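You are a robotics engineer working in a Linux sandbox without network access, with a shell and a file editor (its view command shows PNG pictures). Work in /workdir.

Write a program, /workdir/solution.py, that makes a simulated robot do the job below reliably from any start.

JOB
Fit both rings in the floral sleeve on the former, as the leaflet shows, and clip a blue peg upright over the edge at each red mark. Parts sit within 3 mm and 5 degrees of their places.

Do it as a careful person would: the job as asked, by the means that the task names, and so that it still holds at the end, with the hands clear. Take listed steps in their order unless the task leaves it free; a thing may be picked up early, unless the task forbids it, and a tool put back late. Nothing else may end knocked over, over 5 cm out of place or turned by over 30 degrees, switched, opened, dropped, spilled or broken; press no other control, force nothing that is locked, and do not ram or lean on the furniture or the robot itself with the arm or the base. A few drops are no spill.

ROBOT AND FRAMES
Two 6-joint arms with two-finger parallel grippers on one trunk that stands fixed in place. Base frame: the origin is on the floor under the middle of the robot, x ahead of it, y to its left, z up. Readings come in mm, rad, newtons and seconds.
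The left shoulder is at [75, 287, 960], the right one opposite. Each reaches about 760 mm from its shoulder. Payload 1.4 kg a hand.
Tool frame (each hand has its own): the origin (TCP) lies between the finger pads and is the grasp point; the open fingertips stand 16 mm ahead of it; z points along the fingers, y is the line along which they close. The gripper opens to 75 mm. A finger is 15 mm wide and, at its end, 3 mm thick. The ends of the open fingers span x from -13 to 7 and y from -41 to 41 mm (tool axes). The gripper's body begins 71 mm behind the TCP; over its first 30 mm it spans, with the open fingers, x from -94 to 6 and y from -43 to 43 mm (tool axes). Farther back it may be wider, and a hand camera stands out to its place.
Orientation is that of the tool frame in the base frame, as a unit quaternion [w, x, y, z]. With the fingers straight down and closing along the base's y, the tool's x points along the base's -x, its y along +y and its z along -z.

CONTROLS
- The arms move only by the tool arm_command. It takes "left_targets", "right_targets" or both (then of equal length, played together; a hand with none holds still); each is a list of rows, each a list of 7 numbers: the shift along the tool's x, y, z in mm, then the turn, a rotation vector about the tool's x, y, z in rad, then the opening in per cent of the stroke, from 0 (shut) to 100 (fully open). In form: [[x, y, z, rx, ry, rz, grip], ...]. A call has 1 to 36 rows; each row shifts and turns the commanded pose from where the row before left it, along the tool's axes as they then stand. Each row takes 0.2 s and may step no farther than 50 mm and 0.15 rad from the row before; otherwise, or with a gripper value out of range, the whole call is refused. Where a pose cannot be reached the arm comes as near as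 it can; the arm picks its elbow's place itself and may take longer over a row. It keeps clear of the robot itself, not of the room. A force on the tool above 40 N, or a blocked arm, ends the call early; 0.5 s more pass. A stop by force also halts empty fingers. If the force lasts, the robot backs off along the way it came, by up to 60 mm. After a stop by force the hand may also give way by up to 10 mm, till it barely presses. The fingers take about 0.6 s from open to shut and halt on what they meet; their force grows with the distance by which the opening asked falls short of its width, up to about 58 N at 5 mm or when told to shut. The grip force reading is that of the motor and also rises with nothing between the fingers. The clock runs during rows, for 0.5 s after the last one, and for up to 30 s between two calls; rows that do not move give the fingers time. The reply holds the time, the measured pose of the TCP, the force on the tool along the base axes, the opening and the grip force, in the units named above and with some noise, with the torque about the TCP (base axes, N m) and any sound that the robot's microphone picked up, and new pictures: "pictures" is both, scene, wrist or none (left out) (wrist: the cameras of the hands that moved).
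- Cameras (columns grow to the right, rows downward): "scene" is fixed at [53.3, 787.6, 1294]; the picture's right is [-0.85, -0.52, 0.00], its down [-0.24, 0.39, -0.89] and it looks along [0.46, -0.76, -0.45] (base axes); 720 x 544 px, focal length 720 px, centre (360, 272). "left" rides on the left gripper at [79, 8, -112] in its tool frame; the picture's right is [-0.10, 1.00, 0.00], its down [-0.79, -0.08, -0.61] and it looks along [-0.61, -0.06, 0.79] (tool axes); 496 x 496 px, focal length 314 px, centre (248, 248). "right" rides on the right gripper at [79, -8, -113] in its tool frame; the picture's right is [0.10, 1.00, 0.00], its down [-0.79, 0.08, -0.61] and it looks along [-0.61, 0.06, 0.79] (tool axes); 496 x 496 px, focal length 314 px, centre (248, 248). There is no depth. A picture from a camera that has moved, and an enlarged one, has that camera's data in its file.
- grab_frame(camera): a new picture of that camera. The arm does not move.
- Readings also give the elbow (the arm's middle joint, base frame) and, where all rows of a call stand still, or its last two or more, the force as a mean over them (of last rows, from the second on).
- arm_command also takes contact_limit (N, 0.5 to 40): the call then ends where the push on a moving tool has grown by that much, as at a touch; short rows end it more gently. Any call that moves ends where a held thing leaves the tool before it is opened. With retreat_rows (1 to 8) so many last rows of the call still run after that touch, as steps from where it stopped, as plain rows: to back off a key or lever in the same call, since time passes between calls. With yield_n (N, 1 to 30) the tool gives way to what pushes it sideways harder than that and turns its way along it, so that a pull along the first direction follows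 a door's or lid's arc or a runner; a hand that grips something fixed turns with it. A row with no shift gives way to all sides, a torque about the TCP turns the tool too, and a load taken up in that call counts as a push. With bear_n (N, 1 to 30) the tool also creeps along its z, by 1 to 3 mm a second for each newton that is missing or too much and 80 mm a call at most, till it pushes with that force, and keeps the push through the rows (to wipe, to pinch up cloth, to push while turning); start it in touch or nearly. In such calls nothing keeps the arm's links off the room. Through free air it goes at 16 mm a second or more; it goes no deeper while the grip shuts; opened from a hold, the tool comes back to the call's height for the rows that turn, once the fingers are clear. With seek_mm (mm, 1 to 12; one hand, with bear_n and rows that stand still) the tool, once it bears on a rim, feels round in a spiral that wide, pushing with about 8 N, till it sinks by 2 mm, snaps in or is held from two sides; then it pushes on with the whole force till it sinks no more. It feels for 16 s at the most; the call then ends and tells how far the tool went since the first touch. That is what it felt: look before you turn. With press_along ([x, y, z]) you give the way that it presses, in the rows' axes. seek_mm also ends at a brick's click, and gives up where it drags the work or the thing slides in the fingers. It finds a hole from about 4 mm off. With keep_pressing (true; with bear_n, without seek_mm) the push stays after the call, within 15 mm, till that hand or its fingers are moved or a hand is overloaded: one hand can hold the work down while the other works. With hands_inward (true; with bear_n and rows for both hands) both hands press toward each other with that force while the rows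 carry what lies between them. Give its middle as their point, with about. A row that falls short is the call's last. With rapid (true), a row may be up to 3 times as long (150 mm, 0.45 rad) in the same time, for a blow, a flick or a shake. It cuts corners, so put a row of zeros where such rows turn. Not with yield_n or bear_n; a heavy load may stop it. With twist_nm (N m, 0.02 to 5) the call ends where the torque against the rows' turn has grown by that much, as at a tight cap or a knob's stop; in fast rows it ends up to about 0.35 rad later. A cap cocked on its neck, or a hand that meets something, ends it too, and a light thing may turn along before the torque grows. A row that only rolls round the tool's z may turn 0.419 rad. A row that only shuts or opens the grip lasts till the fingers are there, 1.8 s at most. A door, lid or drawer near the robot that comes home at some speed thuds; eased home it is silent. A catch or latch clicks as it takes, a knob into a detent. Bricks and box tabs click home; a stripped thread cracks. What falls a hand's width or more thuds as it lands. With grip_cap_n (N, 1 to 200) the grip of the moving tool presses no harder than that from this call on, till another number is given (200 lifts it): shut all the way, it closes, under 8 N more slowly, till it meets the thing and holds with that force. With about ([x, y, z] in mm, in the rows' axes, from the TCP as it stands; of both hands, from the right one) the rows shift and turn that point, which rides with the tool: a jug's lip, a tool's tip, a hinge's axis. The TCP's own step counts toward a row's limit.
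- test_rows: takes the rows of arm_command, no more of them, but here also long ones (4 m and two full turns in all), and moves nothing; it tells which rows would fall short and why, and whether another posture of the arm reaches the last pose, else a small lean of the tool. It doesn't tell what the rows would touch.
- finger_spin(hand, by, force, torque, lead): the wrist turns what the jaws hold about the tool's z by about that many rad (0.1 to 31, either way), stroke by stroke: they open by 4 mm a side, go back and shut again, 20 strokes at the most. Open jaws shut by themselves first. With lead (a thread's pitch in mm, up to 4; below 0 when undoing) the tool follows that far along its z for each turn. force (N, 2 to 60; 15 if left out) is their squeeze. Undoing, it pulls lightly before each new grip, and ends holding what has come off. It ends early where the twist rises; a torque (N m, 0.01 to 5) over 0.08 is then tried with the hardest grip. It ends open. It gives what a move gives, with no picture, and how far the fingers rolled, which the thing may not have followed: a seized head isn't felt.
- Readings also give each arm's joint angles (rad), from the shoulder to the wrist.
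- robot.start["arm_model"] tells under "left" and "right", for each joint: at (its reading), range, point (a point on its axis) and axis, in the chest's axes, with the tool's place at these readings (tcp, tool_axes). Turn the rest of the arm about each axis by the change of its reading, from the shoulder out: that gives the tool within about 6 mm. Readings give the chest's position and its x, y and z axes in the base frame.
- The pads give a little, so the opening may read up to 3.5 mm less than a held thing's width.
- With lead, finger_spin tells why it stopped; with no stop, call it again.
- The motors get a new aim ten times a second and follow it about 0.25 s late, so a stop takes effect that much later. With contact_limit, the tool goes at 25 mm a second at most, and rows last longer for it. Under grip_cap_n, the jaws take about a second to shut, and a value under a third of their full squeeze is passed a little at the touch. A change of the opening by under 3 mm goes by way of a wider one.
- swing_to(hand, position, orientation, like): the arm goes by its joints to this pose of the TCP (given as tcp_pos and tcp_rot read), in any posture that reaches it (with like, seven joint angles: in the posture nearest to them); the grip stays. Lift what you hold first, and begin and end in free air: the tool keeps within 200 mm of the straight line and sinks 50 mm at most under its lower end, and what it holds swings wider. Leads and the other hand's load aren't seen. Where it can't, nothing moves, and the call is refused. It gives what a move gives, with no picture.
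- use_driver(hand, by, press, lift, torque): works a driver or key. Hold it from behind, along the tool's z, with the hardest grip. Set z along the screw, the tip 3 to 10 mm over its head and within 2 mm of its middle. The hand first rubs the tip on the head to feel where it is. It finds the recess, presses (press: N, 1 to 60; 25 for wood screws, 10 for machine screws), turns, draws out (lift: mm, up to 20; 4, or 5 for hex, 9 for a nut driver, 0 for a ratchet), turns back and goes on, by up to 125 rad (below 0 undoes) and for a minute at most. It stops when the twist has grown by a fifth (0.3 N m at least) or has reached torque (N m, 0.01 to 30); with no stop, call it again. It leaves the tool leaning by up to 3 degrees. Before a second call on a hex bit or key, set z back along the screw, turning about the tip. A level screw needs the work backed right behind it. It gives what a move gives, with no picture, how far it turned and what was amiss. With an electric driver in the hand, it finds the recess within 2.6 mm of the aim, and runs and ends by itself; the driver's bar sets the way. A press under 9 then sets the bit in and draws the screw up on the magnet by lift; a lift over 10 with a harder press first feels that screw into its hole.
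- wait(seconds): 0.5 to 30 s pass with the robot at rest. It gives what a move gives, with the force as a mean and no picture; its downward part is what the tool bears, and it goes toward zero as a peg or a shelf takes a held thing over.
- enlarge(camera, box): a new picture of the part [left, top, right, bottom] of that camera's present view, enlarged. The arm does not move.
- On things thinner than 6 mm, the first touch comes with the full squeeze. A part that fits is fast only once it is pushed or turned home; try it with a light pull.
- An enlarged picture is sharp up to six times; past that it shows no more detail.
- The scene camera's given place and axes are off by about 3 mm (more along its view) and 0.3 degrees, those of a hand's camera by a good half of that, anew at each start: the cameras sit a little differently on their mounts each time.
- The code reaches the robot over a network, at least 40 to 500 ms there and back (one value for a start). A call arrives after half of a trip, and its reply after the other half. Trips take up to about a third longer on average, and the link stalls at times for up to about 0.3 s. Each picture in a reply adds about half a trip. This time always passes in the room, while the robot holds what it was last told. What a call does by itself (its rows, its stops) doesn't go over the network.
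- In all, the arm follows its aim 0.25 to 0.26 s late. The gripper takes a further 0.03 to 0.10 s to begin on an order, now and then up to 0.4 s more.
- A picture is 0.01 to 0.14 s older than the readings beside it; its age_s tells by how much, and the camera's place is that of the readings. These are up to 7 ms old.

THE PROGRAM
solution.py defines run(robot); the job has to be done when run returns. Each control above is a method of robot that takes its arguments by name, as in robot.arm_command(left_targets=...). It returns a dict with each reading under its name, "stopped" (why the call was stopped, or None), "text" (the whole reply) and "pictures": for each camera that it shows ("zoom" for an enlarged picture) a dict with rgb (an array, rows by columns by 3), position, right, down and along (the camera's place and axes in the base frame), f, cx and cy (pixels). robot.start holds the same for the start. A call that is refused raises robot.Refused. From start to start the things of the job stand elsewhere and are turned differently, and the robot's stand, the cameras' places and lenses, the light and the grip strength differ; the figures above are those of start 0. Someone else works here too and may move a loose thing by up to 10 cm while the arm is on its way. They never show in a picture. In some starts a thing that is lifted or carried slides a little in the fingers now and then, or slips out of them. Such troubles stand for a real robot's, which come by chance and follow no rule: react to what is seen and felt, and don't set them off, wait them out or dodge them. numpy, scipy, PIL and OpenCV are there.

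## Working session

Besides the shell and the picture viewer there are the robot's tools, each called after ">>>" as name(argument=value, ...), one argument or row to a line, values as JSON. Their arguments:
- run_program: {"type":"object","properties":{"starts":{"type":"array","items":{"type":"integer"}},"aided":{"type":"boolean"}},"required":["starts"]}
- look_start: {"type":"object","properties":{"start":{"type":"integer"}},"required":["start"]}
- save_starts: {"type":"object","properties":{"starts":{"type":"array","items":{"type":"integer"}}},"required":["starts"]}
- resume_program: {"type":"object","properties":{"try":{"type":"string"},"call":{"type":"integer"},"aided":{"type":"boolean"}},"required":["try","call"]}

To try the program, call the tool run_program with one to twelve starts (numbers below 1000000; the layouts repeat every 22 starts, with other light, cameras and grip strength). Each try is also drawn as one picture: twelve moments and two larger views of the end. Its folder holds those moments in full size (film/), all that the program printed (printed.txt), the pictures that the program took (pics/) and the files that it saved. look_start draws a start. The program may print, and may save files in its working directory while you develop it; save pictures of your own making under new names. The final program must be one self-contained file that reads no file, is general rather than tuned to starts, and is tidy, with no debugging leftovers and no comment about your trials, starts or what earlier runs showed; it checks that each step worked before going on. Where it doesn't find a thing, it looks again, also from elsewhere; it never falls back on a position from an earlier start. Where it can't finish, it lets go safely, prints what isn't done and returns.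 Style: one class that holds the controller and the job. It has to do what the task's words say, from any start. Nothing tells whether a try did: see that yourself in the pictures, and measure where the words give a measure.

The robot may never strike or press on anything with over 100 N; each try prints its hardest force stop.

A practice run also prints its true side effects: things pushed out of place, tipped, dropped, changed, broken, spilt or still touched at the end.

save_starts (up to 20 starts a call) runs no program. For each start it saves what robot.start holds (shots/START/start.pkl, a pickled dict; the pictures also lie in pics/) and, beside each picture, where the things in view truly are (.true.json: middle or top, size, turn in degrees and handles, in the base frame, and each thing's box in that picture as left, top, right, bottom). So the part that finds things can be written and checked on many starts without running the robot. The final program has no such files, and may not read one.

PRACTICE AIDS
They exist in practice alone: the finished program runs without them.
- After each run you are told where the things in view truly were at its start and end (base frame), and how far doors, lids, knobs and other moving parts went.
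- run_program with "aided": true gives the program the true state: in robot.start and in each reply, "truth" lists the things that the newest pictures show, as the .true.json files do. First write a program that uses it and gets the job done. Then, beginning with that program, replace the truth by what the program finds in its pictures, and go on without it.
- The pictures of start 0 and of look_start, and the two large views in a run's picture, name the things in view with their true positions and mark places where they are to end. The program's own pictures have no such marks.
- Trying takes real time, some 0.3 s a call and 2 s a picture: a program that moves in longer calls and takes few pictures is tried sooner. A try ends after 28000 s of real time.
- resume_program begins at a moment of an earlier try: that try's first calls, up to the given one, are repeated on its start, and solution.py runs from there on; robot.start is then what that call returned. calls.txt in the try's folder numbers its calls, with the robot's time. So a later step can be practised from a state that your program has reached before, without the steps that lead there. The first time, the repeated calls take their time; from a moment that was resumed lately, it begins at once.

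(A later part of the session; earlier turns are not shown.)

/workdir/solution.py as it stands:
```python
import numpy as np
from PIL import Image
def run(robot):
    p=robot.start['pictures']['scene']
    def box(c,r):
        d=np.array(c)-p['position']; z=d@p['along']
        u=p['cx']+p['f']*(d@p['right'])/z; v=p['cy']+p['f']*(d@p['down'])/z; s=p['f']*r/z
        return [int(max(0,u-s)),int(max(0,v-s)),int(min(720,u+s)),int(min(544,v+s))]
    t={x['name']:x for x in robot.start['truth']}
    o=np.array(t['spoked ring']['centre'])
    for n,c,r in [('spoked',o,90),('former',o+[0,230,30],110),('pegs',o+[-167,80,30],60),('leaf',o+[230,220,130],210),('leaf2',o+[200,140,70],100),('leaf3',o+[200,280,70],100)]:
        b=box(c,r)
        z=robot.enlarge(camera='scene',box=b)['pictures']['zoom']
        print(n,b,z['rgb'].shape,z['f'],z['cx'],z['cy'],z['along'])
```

```bash
cd /workdir; ls runs/002_start18 runs/002_start18/pics; cat > mont.py <<'E'
import sys
from PIL import Image
# usage: mont.py out cols scale files...
out,cols,sc=sys.argv[1],int(sys.argv[2]),float(sys.argv[3]); fs=sys.argv[4:]
ims=[Image.open(f).convert('RGB') for f in fs]
ims=[i.resize((int(i.width*sc),int(i.height*sc)),Image.LANCZOS) for i in ims]
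w=max(i.width for i in ims);h=max(i.height for i in ims)
m=Image.new('RGB',(w*cols,h*((len(ims)+cols-1)//cols)))
for k,i in enumerate(ims): m.paste(i,((k%cols)*w,(k//cols)*h))
m.save(out)
E
python3 mont.py m0.png 2 1 runs/002_start18/pics/00[1-6]*.png; python3 mont.py m1.png 2 1 runs/002_start2/pics/00[1-4]*.png
```

```text
runs/002_start18:
calls.txt
film
film.png
pics
printed.txt
solution.py

runs/002_start18/pics:
000_left.json
000_left.png
000_right.json
000_right.png
000_scene.json
000_scene.png
001_zoom.json
001_zoom.png
002_zoom.json
002_zoom.png
003_zoom.json
003_zoom.png
004_zoom.json
004_zoom.png
005_zoom.json
005_zoom.png
006_zoom.json
006_zoom.png
```

View /workdir/m0.png

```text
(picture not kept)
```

View /workdir/m1.png

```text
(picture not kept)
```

```bash
cd /workdir; cat > lib.py <<'E'
import numpy as np, json, cv2
from PIL import Image
def load(path):
    p=json.load(open(path.replace('.png','.json')))
    for k in ['position','right','down','along']: p[k]=np.array(p[k],float)
    p['rgb']=np.array(Image.open(path).convert('RGB'))
    return p
def ray(p,u,v):
    d=p['right']*(u-p['cx'])/p['f']+p['down']*(v-p['cy'])/p['f']+p['along']
    return d/np.linalg.norm(d)
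def onz(p,u,v,z):
    d=ray(p,u,v); return p['position']+d*(z-p['position'][2])/d[2]
def proj(p,X):
    d=np.asarray(X)-p['position']; z=d@p['along']
    return np.stack([p['cx']+p['f']*(d@p['right'])/z,p['cy']+p['f']*(d@p['down'])/z],-1)
def tri(obs):
    A=np.zeros((3,3));b=np.zeros(3)
    for p,u,v in obs:
        d=ray(p,u,v);M=np.eye(3)-np.outer(d,d);A+=M;b+=M@p['position']
    return np.linalg.solve(A,b)
E
python3 - <<'E'
from lib import *
np.set_printoptions(precision=1,suppress=True)
a=load('runs/002_start18/pics/001_zoom.png')
marks=[(317,95),(461,111),(563,205),(575,337),(487,447),(340,478),(203,414),(148,289),(194,164)]
P=np.array([onz(a,u,v,767.5) for u,v in marks]);c=P.mean(0);print(c)
print(np.degrees(np.arctan2(P[:,1]-c[1],P[:,0]-c[0])),np.linalg.norm(P-c,axis=1))
S=np.array([onz(a,u,v,767.5) for u,v in [(250,119),(583,272),(267,457)]]);print(np.degrees(np.arctan2(S[:,1]-c[1],S[:,0]-c[0])))
off=np.array([679,-300,767.5])-c
b=load('runs/002_start18/pics/002_zoom.png')
for z in (772,):
    R=np.array([onz(b,u-720,v,z)+off for u,v in [(850,320),(1060,114),(1277,300),(1060,503)]]);print(R)
for u,v in [(1000,225),(1152,305),(1012,390)]: print(onz(b,u-720,v,784)+off)
for u,v in [(966,112),(1133,185),(965,285)]: print(onz(b,u-720,v,882)+off)
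E
```

```text
[ 679.9 -301.1  767.5]
[ -20.2  -60.   -99.8 -139.6  180.   140.2   99.6   59.8   19.8] [71.6 71.7 71.9 71.9 72.1 72.3 72.4 71.9 71.7]
[  -0.6 -120.3  120.3]
[[ 726.4   18.3  772. ]
 [ 761.2 -102.3  772. ]
 [ 638.4 -135.1  772. ]
 [ 610.   -14.6  772. ]]
[724.4 -54.2 784. ]
[659.5 -88.8 784. ]
[658.1 -21.9 784. ]
[725.5 -57.5 882. ]
[664.6 -95.6 882. ]
[663.2 -21.8 882. ]
```

>>> save_starts(
  starts=[22,23],
)

```text
shots/22: start.pkl, pics/000_scene.true.json, pics/000_right.true.json, pics/000_left.true.json
shots/23: start.pkl, pics/000_scene.true.json, pics/000_right.true.json, pics/000_left.true.json
```

```bash
cd /workdir; cat > kin.py <<'E'
import numpy as np, pickle
from scipy.spatial.transform import Rotation as Ro
from scipy.optimize import least_squares
IDX=[0,1,3,4,5,6]
def rot(v):
    a=np.linalg.norm(v)
    if a<1e-12: return np.eye(3)
    k=v/a;K=np.array([[0,-k[2],k[1]],[k[2],0,-k[0]],[-k[1],k[0],0]])
    return np.eye(3)+np.sin(a)*K+(1-np.cos(a))*K@K
class Kin:
    def __init__(s,start,h):
        m=start['arm_model'][h]
        s.at=np.array(m['at'])[IDX]; s.rng=np.array(m['range'])[IDX]
        s.pt=np.array(m['point'])[IDX]+np.array([0,0,960.]); s.ax=np.array(m['axis'])[IDX]
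        s.ax/=np.linalg.norm(s.ax,axis=1)[:,None]
        s.tcp=np.array(m['tcp'])+[0,0,960.]; s.R=Ro.from_matrix(np.array(m['tool_axes']).T).as_matrix()
    def fk(s,q,full=False):
        R=np.eye(3);t=np.zeros(3);P=[];A=[]
        for i in range(6):
            P.append(R@s.pt[i]+t);A.append(R@s.ax[i])
            Ri=rot(s.ax[i]*(q[i]-s.at[i]))
            t=t+R@(s.pt[i]-Ri@s.pt[i]);R=R@Ri
        if full: return R@s.tcp+t,R@s.R,np.array(P),np.array(A)
        return R@s.tcp+t,R@s.R
    def ik(s,p,R,q0=None,n=60,margin=0.0):
        q=(s.at if q0 is None else np.array(q0)).copy()
        for it in range(n):
            pp,RR,P,A=s.fk(q,True)
            e=np.r_[p-pp,200*Ro.from_matrix(R@RR.T).as_rotvec()]
            if np.linalg.norm(e)<0.05: break
            J=np.vstack([np.cross(A,pp-P).T,200*A.T])
            dq=np.linalg.solve(J.T@J+100*np.eye(6),J.T@e)
            dq*=min(1,0.4/np.abs(dq).max())
            q=np.clip(q+dq,s.rng[:,0]+margin,s.rng[:,1]-margin)
        return q,np.linalg.norm(e)
def tool(head,tilt,flip=False):
    # tool z leans by tilt from straight down toward heading head; y is level
    c,s=np.cos(head),np.sin(head)
    z=np.array([c*np.sin(tilt),s*np.sin(tilt),-np.cos(tilt)]);y=np.array([-s,c,0.])
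    return np.column_stack([np.cross(y,z),y,z])
E
cat > reach.py <<'E'
from kin import *
st=pickle.load(open('shots/0/start.pkl','rb'))
K={h:Kin(st,h) for h in ('left','right')}
D=np.pi/180
for F in [(634,40),(634,-10),(634,-60),(684,40),(684,-60),(684,-110),(534,-110),(584,-110)]:
    print(F)
    for a in [20,60,100,140,180,-140,-100,-60,-20]:
        p=np.array([F[0]+73*np.cos(a*D),F[1]+73*np.sin(a*D),925.])
        out=[]
        for h,k in K.items():
            for sg in (1,-1):
                hd=(a+90*sg+180)%360-180
                ok=[];best=1e9
                for t in range(-30,91,10):
                    q0=k.at.copy();q0[0]=np.arctan2(p[1]-k.pt[0][1],p[0]-60)*k.ax[0][2];q0[5]=0
                    q,e=k.ik(p,tool(hd*D,t*D),q0,40)
                    if e<0.5: ok.append(t)
                    best=min(best,e)
                if ok: out.append(f'{h[0]} hd{hd}:{ok[0]}..{ok[-1]}')
                elif best<40: out.append(f'({h[0]} hd{hd} short {best:.0f})')
        print('   ',a,' | '.join(out))
E
time python3 reach.py
```

```text
(634, 40)
    20 l hd-70:80..90
    60 l hd-30:50..90
    100 l hd10:40..90 | r hd10:70..90
    140 (l hd-130 short 15) | l hd50:80..80 | r hd50:50..90
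    180 l hd-90:50..90 | l hd90:-30..-30 | (r hd-90 short 15) | r hd90:60..90
    -140 l hd-50:40..90 | (r hd-50 short 27)
    -100 l hd-10:50..90 | r hd-10:50..90
    -60 (l hd30 short 9) | r hd30:60..90
    -20 r hd70:90..90
(634, -10)
    20 l hd-70:90..90
    60 l hd-30:50..90 | (r hd-30 short 29)
    100 l hd10:50..90 | r hd10:60..90
    140 (l hd-130 short 36) | (l hd50 short 17) | r hd50:40..90
    180 l hd-90:60..90 | (l hd90 short 7) | (r hd-90 short 3) | r hd90:60..90
    -140 l hd-50:50..90 | (r hd-50 short 12) | (r hd130 short 31)
    -100 l hd-10:60..90 | r hd-10:40..90
    -60 r hd30:50..90
    -20 r hd70:80..90
(634, -60)
    20 (l hd-70 short 2)
    60 l hd-30:60..90 | r hd-30:90..90
    100 l hd10:50..90 | r hd10:50..90
    140 (l hd50 short 36) | r hd50:40..90
    180 l hd-90:60..90 | (l hd90 short 23) | r hd-90:-30..-30 | r hd90:50..90
    -140 l hd-50:50..90 | r hd-50:60..90 | (r hd130 short 20)
    -100 l hd-10:70..90 | r hd-10:40..90
    -60 r hd30:50..90
    -20 r hd70:80..90
(684, 40)
    20 (l hd-70 short 30)
    60 l hd-30:60..90
    100 l hd10:50..90 | r hd10:80..90
    140 l hd50:90..90 | r hd50:60..90
    180 l hd-90:80..90 | (l hd90 short 38) | r hd90:80..90
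    -140 l hd-50:50..90 | (r hd-50 short 16)
    -100 l hd-10:60..90 | r hd-10:60..90
    -60 r hd30:70..90
    -20 
(684, -60)
    20 
    60 l hd-30:70..90 | (r hd-30 short 35)
    100 l hd10:70..90 | r hd10:60..90
    140 (l hd50 short 24) | r hd50:50..90
    180 l hd-90:80..90 | (r hd-90 short 34) | r hd90:80..90
    -140 l hd-50:60..90 | r hd-50:80..90 | (r hd130 short 38)
    -100 l hd-10:90..90 | r hd-10:50..90
    -60 r hd30:60..90
    -20 (r hd70 short 30)
(684, -110)
    20 
    60 l hd-30:80..90 | (r hd-30 short 6)
    100 l hd10:80..90 | r hd10:50..90
    140 r hd50:50..90
    180 l hd-90:90..90 | (r hd-90 short 31) | r hd90:90..90
    -140 l hd-50:70..90 | r hd-50:70..90 | (r hd130 short 20)
    -100 (l hd-10 short 28) | r hd-10:50..90
    -60 r hd30:60..90
    -20 (r hd70 short 27)
(534, -110)
    20 l hd-70:60..90
    60 l hd-30:40..90 | r hd150:-30..-30 | r hd-30:50..90
    100 (l hd-170 short 34) | l hd10:40..90 | r hd10:20..90
    140 r hd50:10..90
    180 l hd-90:40..90 | r hd-90:-30..10 | r hd90:0..90
    -140 l hd-50:40..90 | r hd-50:0..80 | r hd130:-30..10
    -100 l hd-10:60..90 | r hd-10:10..90
    -60 r hd30:20..90
    -20 r hd70:40..90 | (r hd-110 short 4)
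(584, -110)
    20 l hd-70:80..90
    60 l hd-30:50..90 | (r hd150 short 24) | r hd-30:60..90
    100 l hd10:50..90 | r hd10:30..90
    140 r hd50:20..90
    180 l hd-90:50..90 | (l hd90 short 31) | r hd-90:-30..0 | r hd90:20..90
    -140 l hd-50:50..90 | r hd-50:20..90 | r hd130:-30..0
    -100 l hd-10:70..90 | r hd-10:20..90
    -60 r hd30:30..90
    -20 r hd70:60..90 | (r hd-110 short 22)
real	2m5.412s
user	2m3.659s
sys	0m0.128s
```

```bash
cd /workdir; cat > base.py <<'E'
import numpy as np, pickle, time
from scipy.spatial.transform import Rotation as Ro
np.set_printoptions(precision=2,suppress=True,linewidth=200)
D=np.pi/180
def tool(head,tilt):
    c,s=np.cos(head),np.sin(head)
    z=np.array([c*np.sin(tilt),s*np.sin(tilt),-np.cos(tilt)]);y=np.array([-s,c,0.])
    return np.column_stack([np.cross(y,z),y,z])
def q2R(q): return Ro.from_quat([q[1],q[2],q[3],q[0]]).as_matrix()
class Dev:
    def __init__(s,robot):
        s.r=robot; s.last=robot.start; s.cmd={h:s.pose(h) for h in('left','right')}; s.grip={'left':100,'right':100}; s.log=[]
    def pose(s,h): return np.array(s.last[h+'_tcp_pos']),q2R(s.last[h+'_tcp_rot'])
    def rec(s,rep):
        s.last={**s.last,**rep}
        s.log.append({k:v for k,v in rep.items() if k!='pictures'}|{'cmd':dict(s.cmd),'pics':{c:{k:v for k,v in p.items() if k!='rgb'} for c,p in rep.get('pictures',{}).items()}})
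        return rep
    def move(s,h,p,R=None,step=25,rstep=0.1,hold=0,grip=None,say=True,**kw):
        p0,R0=s.cmd[h]; R=R0 if R is None else R; p=np.array(p,float)
        if grip is not None: s.grip[h]=grip
        rv=Ro.from_matrix(R0.T@R).as_rotvec()
        n=max(1,int(np.ceil(max(np.linalg.norm(p-p0)/step,np.linalg.norm(rv)/rstep))))
        rows=[]
        for i in range(n):
            Ri=R0@Ro.from_rotvec(rv*i/n).as_matrix()
            rows.append([*map(float,Ri.T@(p-p0)/n),*map(float,rv/n),s.grip[h]])
        rows+=[[0,0,0,0,0,0,s.grip[h]]]*hold
        s.cmd[h]=(p,R)
        rep=s.rec(s.r.arm_command(**{h+'_targets':rows},**kw))
        if say: s.say(h)
        return rep
    def say(s,h):
        p,R=s.pose(h);pc,Rc=s.cmd[h]
        print(f"t{s.last['time_s']:.1f}",h[0],'cmd',pc,'err',p-pc,Ro.from_matrix(R@Rc.T).as_rotvec()/D,'F',s.last[h+'_contact_force'],'w',s.last[h+'_grip_width'],s.last[h+'_finger_force'],s.last['stopped'] or '')
    def save(s): pickle.dump(s.log,open('log.pkl','wb'))
E
cat base.py > solution.py; cat >> solution.py <<'E'
def run(robot):
    d=Dev(robot); h='right'
    t={x['name']:x for x in robot.start['truth']}
    F=np.array(t['spoked ring']['centre'])+[5,240,0];F[2]=0
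    post=F+[-21,-36,0]
    R=tool(20*D,50*D)
    d.move(h,[400,-300,1000],R)
    r=d.move(h,post+[-60,-20,960],R,pictures='wrist'); print(r['text'])
    p=d.cmd[h][0]
    d.move(h,p,hold=3)
    for ax in range(3):
        for sg in (1,-1):
            for i in range(6):
                p=p+sg*np.eye(3)[ax]*1.5; d.move(h,p)
    print(robot.test_rows(right_targets=[[0,0,300,0,0,0,100]])['text'])
    r=d.move(h,post+[0,0,930],R,pictures='wrist')
    r=d.move(h,post+[0,0,872],R,pictures='both',contact_limit=15)
    r=d.move(h,post+[20,-55,872],R,pictures='both',contact_limit=15); print(r['text'])
    d.move(h,d.cmd[h][0],hold=3,pictures='both')
    d.save()
E
```

```text
(no output)
```

>>> run_program(
  starts=[19],
  aided=true,
)

```text
start 19: the program ran to its end; ended at 58 s after 44 calls; force stops 0; side effects: pg former is still touched; picture: runs/004_start19/film.png
truly, at the start (base frame, mm): plain ring middle [529.0, 285.0, 767.0], turned -90.0 degrees; floral sleeve middle [634.0, 130.0, 807.0], turned -90.0 degrees; spoked ring middle [629.0, -300.0, 773.0], turned -90.0 degrees; blue peg middle [462.0, -196.0, 806.0], turned 0.0 degrees; blue peg middle [462.0, -227.0, 806.0], turned 0.0 degrees; blue peg middle [462.0, -258.0, 806.0], turned 0.0 degrees; blue peg middle [462.0, -289.0, 806.0], turned 0.0 degrees; blue peg middle [462.0, -382.0, 806.0], turned 0.0 degrees; blue peg middle [462.0, -413.0, 806.0], turned 0.0 degrees; blue peg middle [462.0, -444.0, 806.0], turned 0.0 degrees; blue peg lever middle [454.0, -444.0, 803.0], turned to 9.7 degrees (shut 0.0, open 15.0); blue peg lever middle [454.0, -413.0, 803.0], turned to 9.7 degrees (shut 0.0, open 15.0); blue peg lever middle [454.0, -382.0, 803.0], turned to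 9.7 degrees (shut 0.0, open 15.0); blue peg lever middle [454.0, -351.0, 803.0], turned to 9.7 degrees (shut 0.0, open 15.0); blue peg lever middle [454.0, -320.0, 803.0], turned to 9.7 degrees (shut 0.0, open 15.0); blue peg lever middle [454.0, -289.0, 803.0], turned to 9.7 degrees (shut 0.0, open 15.0)
truly, at the end (base frame, mm): plain ring middle [529.0, 285.0, 767.0], turned -90.0 degrees; floral sleeve middle [634.0, 130.0, 807.0], turned -90.0 degrees; spoked ring middle [629.0, -300.0, 773.0], turned -90.0 degrees; blue peg middle [462.0, -196.0, 806.0], turned 0.0 degrees; blue peg middle [462.0, -227.0, 806.0], turned 0.0 degrees; blue peg middle [462.0, -258.0, 806.0], turned 0.0 degrees; blue peg middle [462.0, -289.0, 806.0], turned 0.0 degrees; shade former middle [634.0, -63.0, 823.0], turned -89.0 degrees; pegging board middle [579.0, -60.0, 766.0], turned -90.0 degrees; blue peg lever middle [454.0, -196.0, 803.0], turned to 9.6 degrees (shut 0.0, open 15.0); blue peg lever middle [454.0, -227.0, 803.0], turned to 9.6 degrees (shut 0.0, open 15.0); blue peg lever middle [454.0, -258.0, 803.0], turned to 9.6 degrees (shut 0.0, open 15.0); blue peg lever middle [454.0, -289.0, 803.0], turned to 9.6 degrees (shut 0.0, open 15.0); blue peg lever middle [454.0, -320.0, 803.0], turned to 9.6 degrees (shut 0.0, open 15.0); blue peg lever middle [454.0, -351.0, 803.0], turned to 9.6 degrees (shut 0.0, open 15.0); pegging leaflet middle [936.0, -92.0, 873.0], turned -76.0 degrees
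truly, parts that move: blue peg lever turns from 0 (shut) to 15 (open) degrees: 9.7 at the start, 9.7 to 9.7 on the way, 9.7 at the end; blue peg lever turns from 0 (shut) to 15 (open) degrees: 9.7 at the start, 9.7 to 9.7 on the way, 9.7 at the end; blue peg lever turns from 0 (shut) to 15 (open) degrees: 9.7 at the start, 9.7 to 9.7 on the way, 9.7 at the end; blue peg lever turns from 0 (shut) to 15 (open) degrees: 9.7 at the start, 9.6 to 9.7 on the way, 9.6 at the end; blue peg lever turns from 0 (shut) to 15 (open) degrees: 9.7 at the start, 9.6 to 9.7 on the way, 9.6 at the end; blue peg lever turns from 0 (shut) to 15 (open) degrees: 9.7 at the start, 9.6 to 9.7 on the way, 9.6 at the end; blue peg lever turns from 0 (shut) to 15 (open) degrees: 9.7 at the start, 9.6 to 9.7 on the way, 9.6 at the end; blue peg lever turns from 0 (shut) to 15 (open) degrees: 9.7 at the start, 9.6 to 9.7 on the way, 9.6 at the end
d [ 553. -116.  963.] err [ 0.5  2.3 -6.1] [-0.15  0.38 -0.21] F [1.0, 0.2, -0.5] w 74.6 0.0 
t36.7 r cmd [ 553.  -116.   964.5] err [ 0.1  2.3 -7.9] [-0.17  0.53 -0.22] F [0.7, -0.6, 0.2] w 74.6 0.0 
t37.8 r cmd [ 553. -116.  966.] err [ -0.8   1.4 -10. ] [-0.34  0.87 -0.26] F [0.1, 1.1, -0.5] w 74.6 0.2 
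t38.8 r cmd [ 553.  -116.   967.5] err [ -1.3   1.1 -10.9] [-0.34  0.87 -0.26] F [-0.5, 0.8, -1.6] w 74.6 0.1 
t39.9 r cmd [ 553. -116.  969.] err [ -1.5   1.1 -10.2] [-0.32  0.77 -0.27] F [0.4, 0.6, -0.5] w 74.6 0.0 
t40.9 r cmd [ 553.  -116.   967.5] err [-1.2  1.  -8.6] [-0.32  0.77 -0.27] F [0.3, -0.4, -0.7] w 74.6 0.1 
t42.0 r cmd [ 553. -116.  966.] err [-1.2  1.  -6.9] [-0.32  0.77 -0.27] F [0.8, 0.1, 0.0] w 74.6 0.1 
t43.1 r cmd [ 553.  -116.   964.5] err [-1.1  0.8 -5.5] [-0.32  0.77 -0.27] F [0.1, 0.5, 0.0] w 74.6 0.2 
t44.1 r cmd [ 553. -116.  963.] err [-1.   1.  -4.3] [-0.29  0.62 -0.26] F [1.0, -0.3, -0.1] w 74.6 0.0 
t45.2 r cmd [ 553.  -116.   961.5] err [-1.1  1.2 -3.3] [-0.29  0.62 -0.26] F [1.2, 1.1, 0.7] w 74.6 0.0 
t46.3 r cmd [ 553. -116.  960.] err [-0.5  0.9 -2.6] [-0.27  0.52 -0.26] F [1.0, 0.3, 0.8] w 74.6 0.1 
right hand would fall short: row 1 (row 1: the arm is stretched; short by 89.0 mm and 0.0 rad; no clear posture reaches the last pose from here)
t48.1 r cmd [613. -96. 930.] err [-1.4  2.3  5.8] [ 0.3  -0.68 -0.22] F [-4.2, -1.8, -0.8] w 74.6 0.0 
t51.5 r cmd [613. -96. 872.] err [0.1 2.3 7.7] [ 0.17 -0.55 -0.27] F [-0.4, -0.9, 1.1] w 74.6 0.0 
t55.0 r cmd [ 633. -151.  872.] err [-8.9 26.1  6.2] [2.43 0.18 3.16] F [-3.6, 2.9, 1.9] w 74.6 0.1 
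time_s: 55.0
left_tcp_pos: [265.8, 67.2, 982.0]
left_tcp_rot: [0.004, 0.003, 1.0, 0.0]
left_contact_force: [-0.8, 0.3, -1.4]
left_ft_torque: [0.01, 0.03, 0.01]
left_grip_width: 74.9
left_finger_force: 0.1
left_joint angles: [0.752, 0.26, 0.0, 1.522, 1.354, 1.576, 0.749]
left_elbow: [123.9, 239.9, 1213.1]
right_tcp_pos: [624.1, -124.9, 878.2]
right_tcp_rot: [0.416, -0.173, 0.887, 0.104]
right_contact_force: [-3.6, 2.9, 1.9]
right_ft_torque: [-0.03, -0.01, 0.0]
right_grip_width: 74.6
right_finger_force: 0.1
right_joint angles: [0.269, 0.742, 0.0, 1.433, 0.087, 1.438, -0.056]
right_elbow: [250.2, -250.4, 1155.7]
right joints allow a turn about the tool's z of: [2.094, -1.92]
chest position: [-0.1, 0.1, 960.2]
chest axes: [[1.0, 0.0, 0.0001], [0.0, 1.0, -0.0001], [-0.0001, 0.0001, 1.0]]
t57.1 r cmd [ 633. -151.  872.] err [-8.8 26.1  6.3] [2.43 0.18 3.16] F [-3.7, 3.7, 1.2] w 74.6 0.0
```

```bash
cd /workdir; grep -v '^left_\|^chest\|^right_' runs/004_start19/printed.txt | head -36 | cut -c1-130; ls runs/004_start19/pics runs/004_start19/film| tr '\n' ' '; python3 mont.py m0.png 3 1 runs/004_start19/pics/00[1-9]*right.png runs/004_start19/pics/0[1-9]*right.png
```

```text
t3.2 r cmd [ 400. -300. 1000.] err [ 2.1 -1.5 -1. ] [-0.15  0.12 -0.1 ] F [0.9, -0.7, 1.2] w 74.6 0.0 
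t6.0 r cmd [ 553. -116.  960.] err [-1.1 -0.6  1.2] [ 0.2  -0.6   0.25] F [-2.0, -1.5, -0.7] w 74.6 0.1 
time_s: 6.0
right joints allow a turn about the tool's z of: [2.094, -2.094]
t7.9 r cmd [ 553. -116.  960.] err [-1.1 -0.5  1.4] [ 0.2  -0.6   0.25] F [-1.3, -1.2, -0.1] w 74.6 0.0 
t8.9 r cmd [ 554.5 -116.   960. ] err [-1.1 -0.1  1. ] [ 0.18 -0.49  0.26] F [-1.2, 0.0, -0.2] w 74.6 0.0 
t10.0 r cmd [ 556. -116.  960.] err [-0.8  0.5  1.7] [ 0.18 -0.49  0.26] F [-2.0, -0.3, -1.1] w 74.6 0.2 
t11.1 r cmd [ 557.5 -116.   960. ] err [-0.9  0.7  1.6] [ 0.18 -0.49  0.26] F [-1.4, -1.7, 0.0] w 74.6 0.0 
t12.2 r cmd [ 559. -116.  960.] err [-0.8  1.1  1.7] [ 0.18 -0.49  0.26] F [-1.2, 0.1, -0.2] w 74.6 0.1 
t13.2 r cmd [ 560.5 -116.   960. ] err [-1.4  0.6  1.9] [ 0.18 -0.49  0.26] F [-1.4, -0.2, 0.1] w 74.6 0.1 
t14.3 r cmd [ 562. -116.  960.] err [-1.2  0.7  1.9] [ 0.11 -0.46  0.09] F [-3.4, -0.7, -0.4] w 74.6 0.1 
t15.3 r cmd [ 560.5 -116.   960. ] err [0.3 1.  2.3] [ 0.2  -0.6   0.25] F [0.1, 0.5, -0.1] w 74.6 0.0 
t16.4 r cmd [ 559. -116.  960.] err [2.  1.9 2.5] [ 0.2  -0.6   0.25] F [-0.2, -0.4, 0.8] w 74.6 0.0 
t17.5 r cmd [ 557.5 -116.   960. ] err [2.9 1.9 1.9] [ 0.18 -0.49  0.26] F [1.8, 0.8, 0.9] w 74.6 0.0 
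t18.6 r cmd [ 556. -116.  960.] err [ 0.5  1.1 -4.1] [-0.13  0.39  0.3 ] F [2.0, -0.4, -0.1] w 74.6 0.1 
t19.6 r cmd [ 554.5 -116.   960. ] err [ 1.   1.1 -4.7] [-0.15  0.49  0.31] F [1.4, -0.7, 0.2] w 74.6 0.0 
t20.7 r cmd [ 553. -116.  960.] err [ 1.3  1.  -4.5] [-0.15  0.49  0.31] F [1.7, 0.2, 0.9] w 74.6 0.0 
t21.7 r cmd [ 553.  -114.5  960. ] err [ 1.2  0.5 -4.7] [-0.15  0.49  0.31] F [1.7, 0.2, -0.2] w 74.6 0.1 
t22.8 r cmd [ 553. -113.  960.] err [ 0.8 -0.3 -4.7] [-0.15  0.49  0.31] F [1.7, 0.6, -0.4] w 74.6 0.0 
t23.9 r cmd [ 553.  -111.5  960. ] err [ 0.  -0.4 -4.6] [-0.15  0.49  0.31] F [0.6, 0.0, -0.2] w 74.6 0.1 
t25.0 r cmd [ 553. -110.  960.] err [-0.5 -0.3 -4.6] [-0.2   0.48  0.16] F [0.4, -0.6, 0.1] w 74.6 0.1 
t26.0 r cmd [ 553.  -108.5  960. ] err [-1.1 -0.2 -4.8] [-0.15  0.49  0.31] F [-0.2, -0.1, 0.1] w 74.6 0.0 
t27.1 r cmd [ 553. -107.  960.] err [-1.2 -0.9 -4.6] [-0.15  0.49  0.31] F [-0.4, -0.3, -0.5] w 74.6 0.0 
t28.1 r cmd [ 553.  -108.5  960. ] err [-1.2  0.5 -4.4] [-0.15  0.49  0.31] F [0.2, 0.3, 0.2] w 74.6 0.0 
t29.2 r cmd [ 553. -110.  960.] err [-0.9  1.4 -4.5] [-0.1  0.5  0.2] F [-0.1, 0.3, -1.3] w 74.6 0.0 
t30.3 r cmd [ 553.  -111.5  960. ] err [-0.4  2.  -4.4] [-0.2   0.48  0.16] F [-0.2, 0.1, -0.5] w 74.6 0.0 
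t31.4 r cmd [ 553. -113.  960.] err [-0.1  2.6 -4.1] [-0.16  0.49  0.05] F [0.6, 0.2, -0.2] w 74.6 0.1 
t32.5 r cmd [ 553.  -114.5  960. ] err [ 0.1  3.4 -4.1] [-0.16  0.49  0.05] F [1.2, 0.7, 0.4] w 74.6 0.1 
t33.5 r cmd [ 553. -116.  960.] err [ 0.8  2.7 -4.1] [-0.17  0.53 -0.22] F [1.4, 0.3, -1.0] w 74.6 0.1 
t34.6 r cmd [ 553.  -116.   961.5] err [ 0.8  2.6 -5.7] [-0.17  0.53 -0.22] F [1.2, 0.3, -0.7] w 74.6 0.0 
t35.6 r cmd [ 553. -116.  963.] err [ 0.5  2.3 -6.1] [-0.15  0.38 -0.21] F [1.0, 0.2, -0.5] w 74.6 0.0 
t36.7 r cmd [ 553.  -116.   964.5] err [ 0.1  2.3 -7.9] [-0.17  0.53 -0.22] F [0.7, -0.6, 0.2] w 74.6 0.0 
t37.8 r cmd [ 553. -116.  966.] err [ -0.8   1.4 -10. ] [-0.34  0.87 -0.26] F [0.1, 1.1, -0.5] w 74.6 0.2 
t38.8 r cmd [ 553.  -116.   967.5] err [ -1.3   1.1 -10.9] [-0.34  0.87 -0.26] F [-0.5, 0.8, -1.6] w 74.6 0.1 
t39.9 r cmd [ 553. -116.  969.] err [ -1.5   1.1 -10.2] [-0.32  0.77 -0.27] F [0.4, 0.6, -0.5] w 74.6 0.0 
t40.9 r cmd [ 553.  -116.   967.5] err [-1.2  1.  -8.6] [-0.32  0.77 -0.27] F [0.3, -0.4, -0.7] w 74.6 0.1 
runs/004_start19/film: 00_0s.png 01_6s.png 02_12s.png 03_18s.png 04_23s.png 05_28s.png 06_39s.png 07_44s.png 08_51s.png 09_55s.png 10_57s.png 11_58s.png  runs/004_start19/pics: 000_left.json 000_left.png 000_right.json 000_right.png 000_scene.json 000_scene.png 002_right.json 002_right.png 049_right.json 049_right.png 050_right.json 050_right.png 050_scene.json 050_scene.png 051_right.json 051_right.png 051_scene.json 051_scene.png 052_right.json 052_right.png 052_scene.json 052_scene.png 
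```

View /workdir/runs/004_start19/film.png

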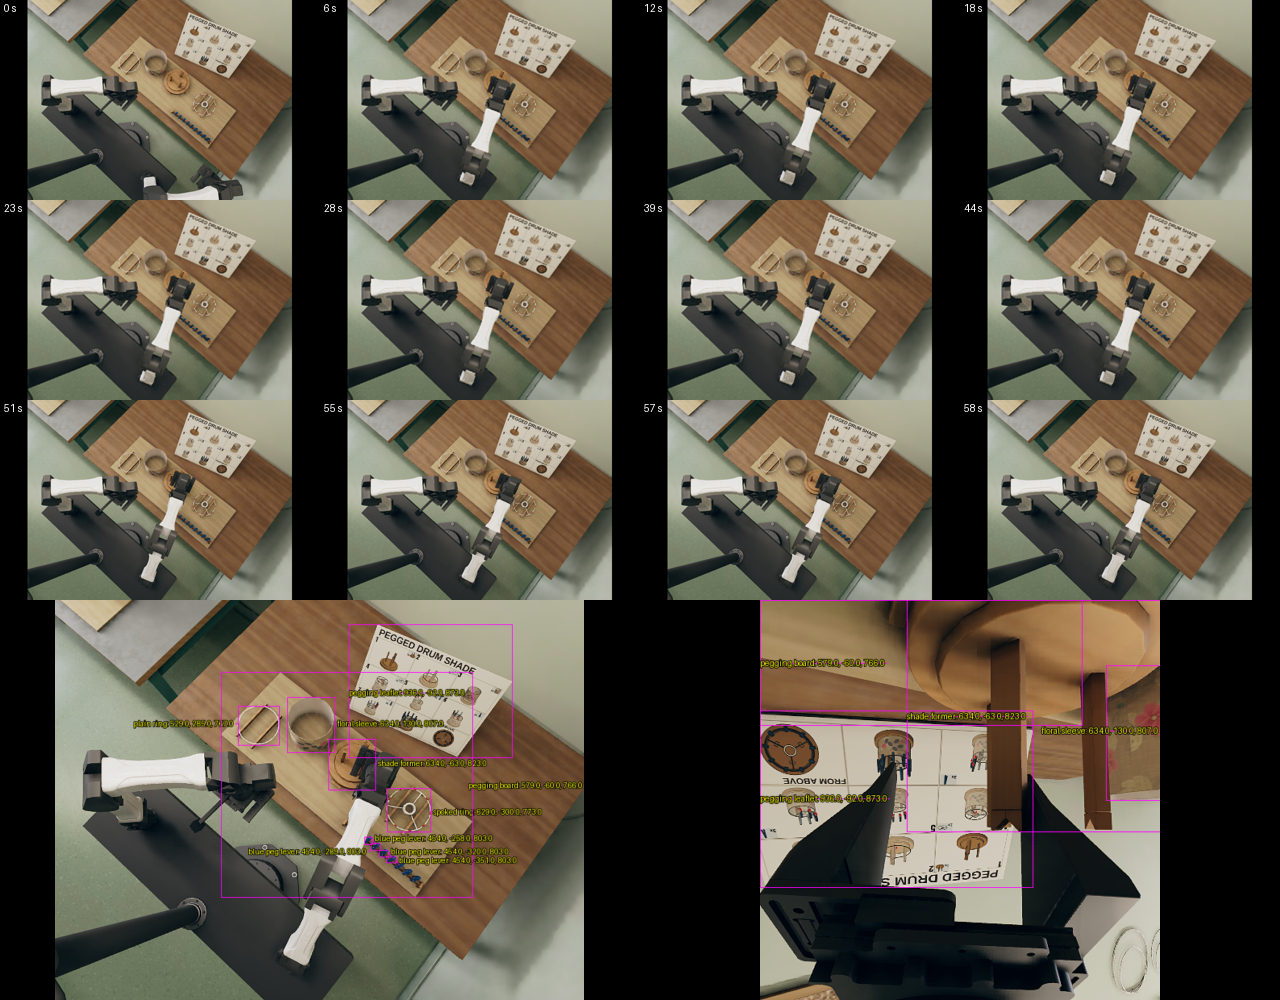

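View /workdir/m0.png

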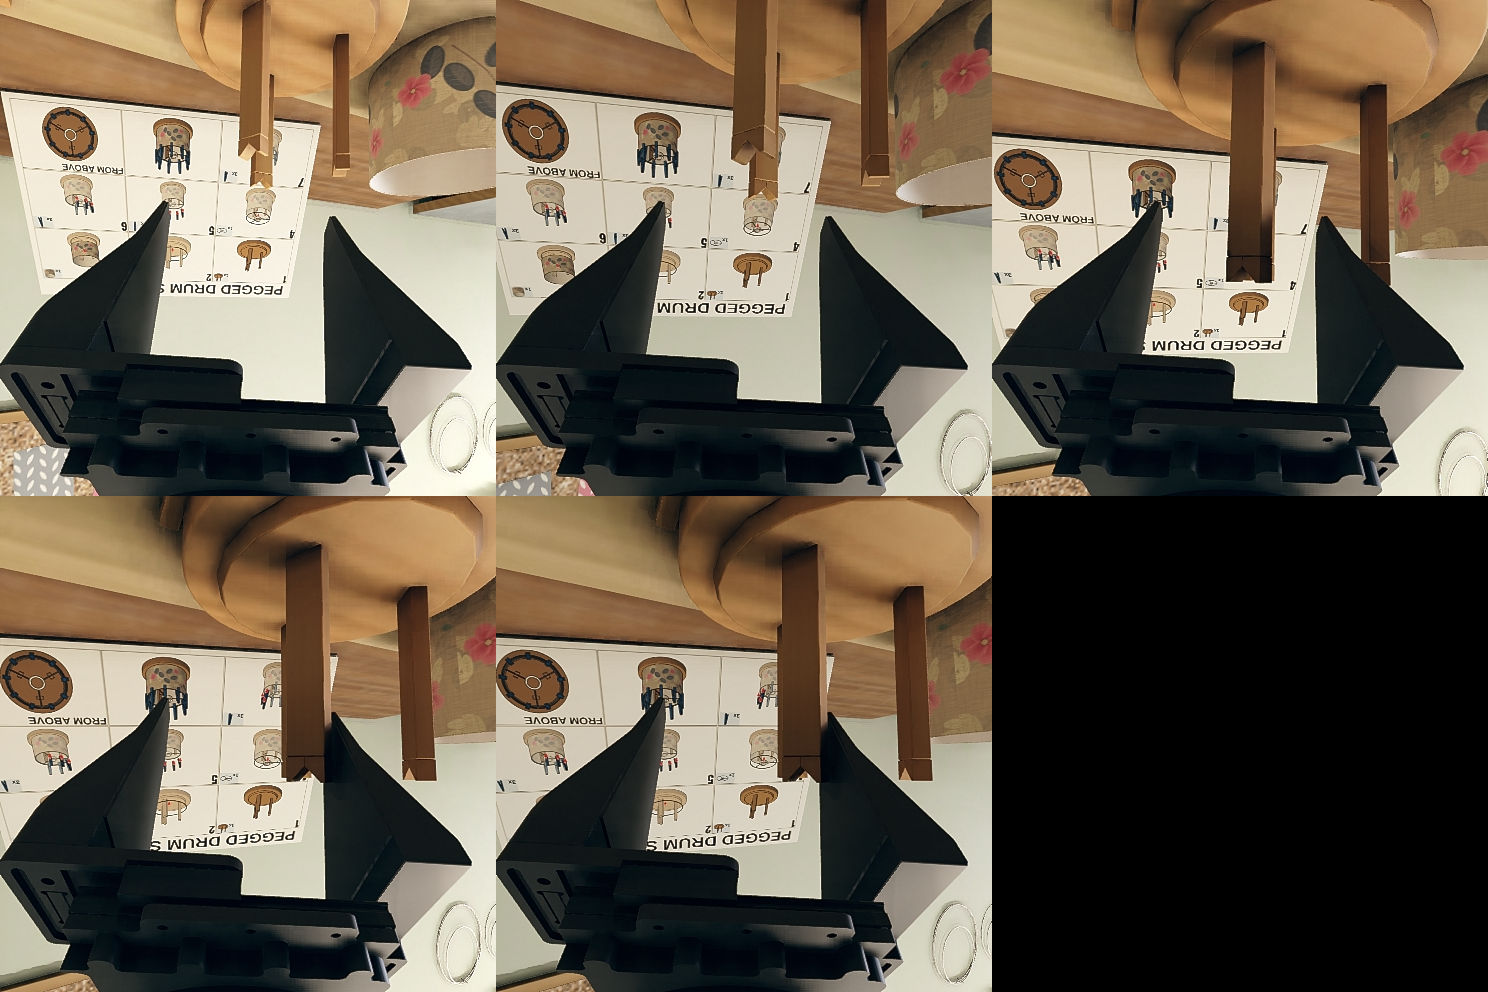

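```bash
cd /workdir; python3 - <<'E'
import pickle
L=pickle.load(open('runs/004_start19/log.pkl','rb'))
print(L[-1].keys())
for t in L[-1]['truth']:
    if 'peg' not in t['name'] or 'board' in t['name'] or 'leaf' in t['name']: print(t)
E
cat > solution.py <<'E'
import numpy as np
def run(robot):
    p=robot.start['pictures']['scene']
    def box(c,r):
        d=np.array(c)-p['position']; z=d@p['along']
        u=p['cx']+p['f']*(d@p['right'])/z; v=p['cy']+p['f']*(d@p['down'])/z; s=p['f']*r/z
        return [int(max(0,u-s*1.32)),int(max(0,v-s)),int(min(720,u+s*1.32)),int(min(544,v+s))]
    t={x['name']:x for x in robot.start['truth']}
    o=np.array(t['spoked ring']['centre'])
    for n,c,r in [('spoked',o,75),('former',o+[5,240,35],115),('posts',o+[5,240,105],45),('step',o+[-40,240,0],60),('pegs',o+[-167,80,30],50),('pegs',o+[-167,-120,30],50),('plain',t['plain ring']['centre'],80),('sleeve',t['floral sleeve']['centre'],100)]:
        b=box(c,r)
        z=robot.enlarge(camera='scene',box=b)['pictures']['zoom']
E
```

```text
dict_keys(['stopped', 'text', 'time_s', 'left_tcp_pos', 'left_tcp_rot', 'left_contact_force', 'left_mean force', 'left_ft_torque', 'left_grip_width', 'left_finger_force', 'left_joint angles', 'left_elbow', 'right_tcp_pos', 'right_tcp_rot', 'right_contact_force', 'right_mean force', 'right_ft_torque', 'right_grip_width', 'right_finger_force', 'right_joint angles', 'right_elbow', "right joints allow a turn about the tool's z of", 'chest position', 'chest axes', 'truth', 'cmd', 'pics'])
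{'name': 'plain ring', 'centre': [529.0, 285.0, 767.0], 'size': [146.0, 146.0, 3.0], 'yaw': -90.0, 'tilt': 0, 'foot_top_z': [766.0, 769.0]}
{'name': 'floral sleeve', 'centre': [634.0, 130.0, 807.0], 'size': [150.0, 150.0, 110.0], 'yaw': -90.0, 'tilt': 0, 'foot_top_z': [752.0, 862.0]}
{'name': 'spoked ring', 'centre': [629.0, -300.0, 773.0], 'size': [146.0, 146.0, 14.0], 'yaw': -90.0, 'tilt': 0, 'foot_top_z': [766.0, 780.0]}
{'name': 'shade former', 'centre': [634.0, -63.0, 823.0], 'size': [176.0, 176.0, 135.0], 'yaw': -89.0, 'tilt': 2, 'foot_top_z': [751.0, 894.0]}
{'name': 'pegging board', 'centre': [579.0, -60.0, 766.0], 'size': [860.0, 320.0, 52.0], 'yaw': -90.0, 'tilt': 0, 'foot_top_z': [740.0, 792.0]}
{'name': 'pegging leaflet', 'centre': [936.0, -92.0, 873.0], 'size': [420.0, 193.0, 265.0], 'yaw': -76.0, 'tilt': 0, 'foot_top_z': [740.0, 1005.0]}
```

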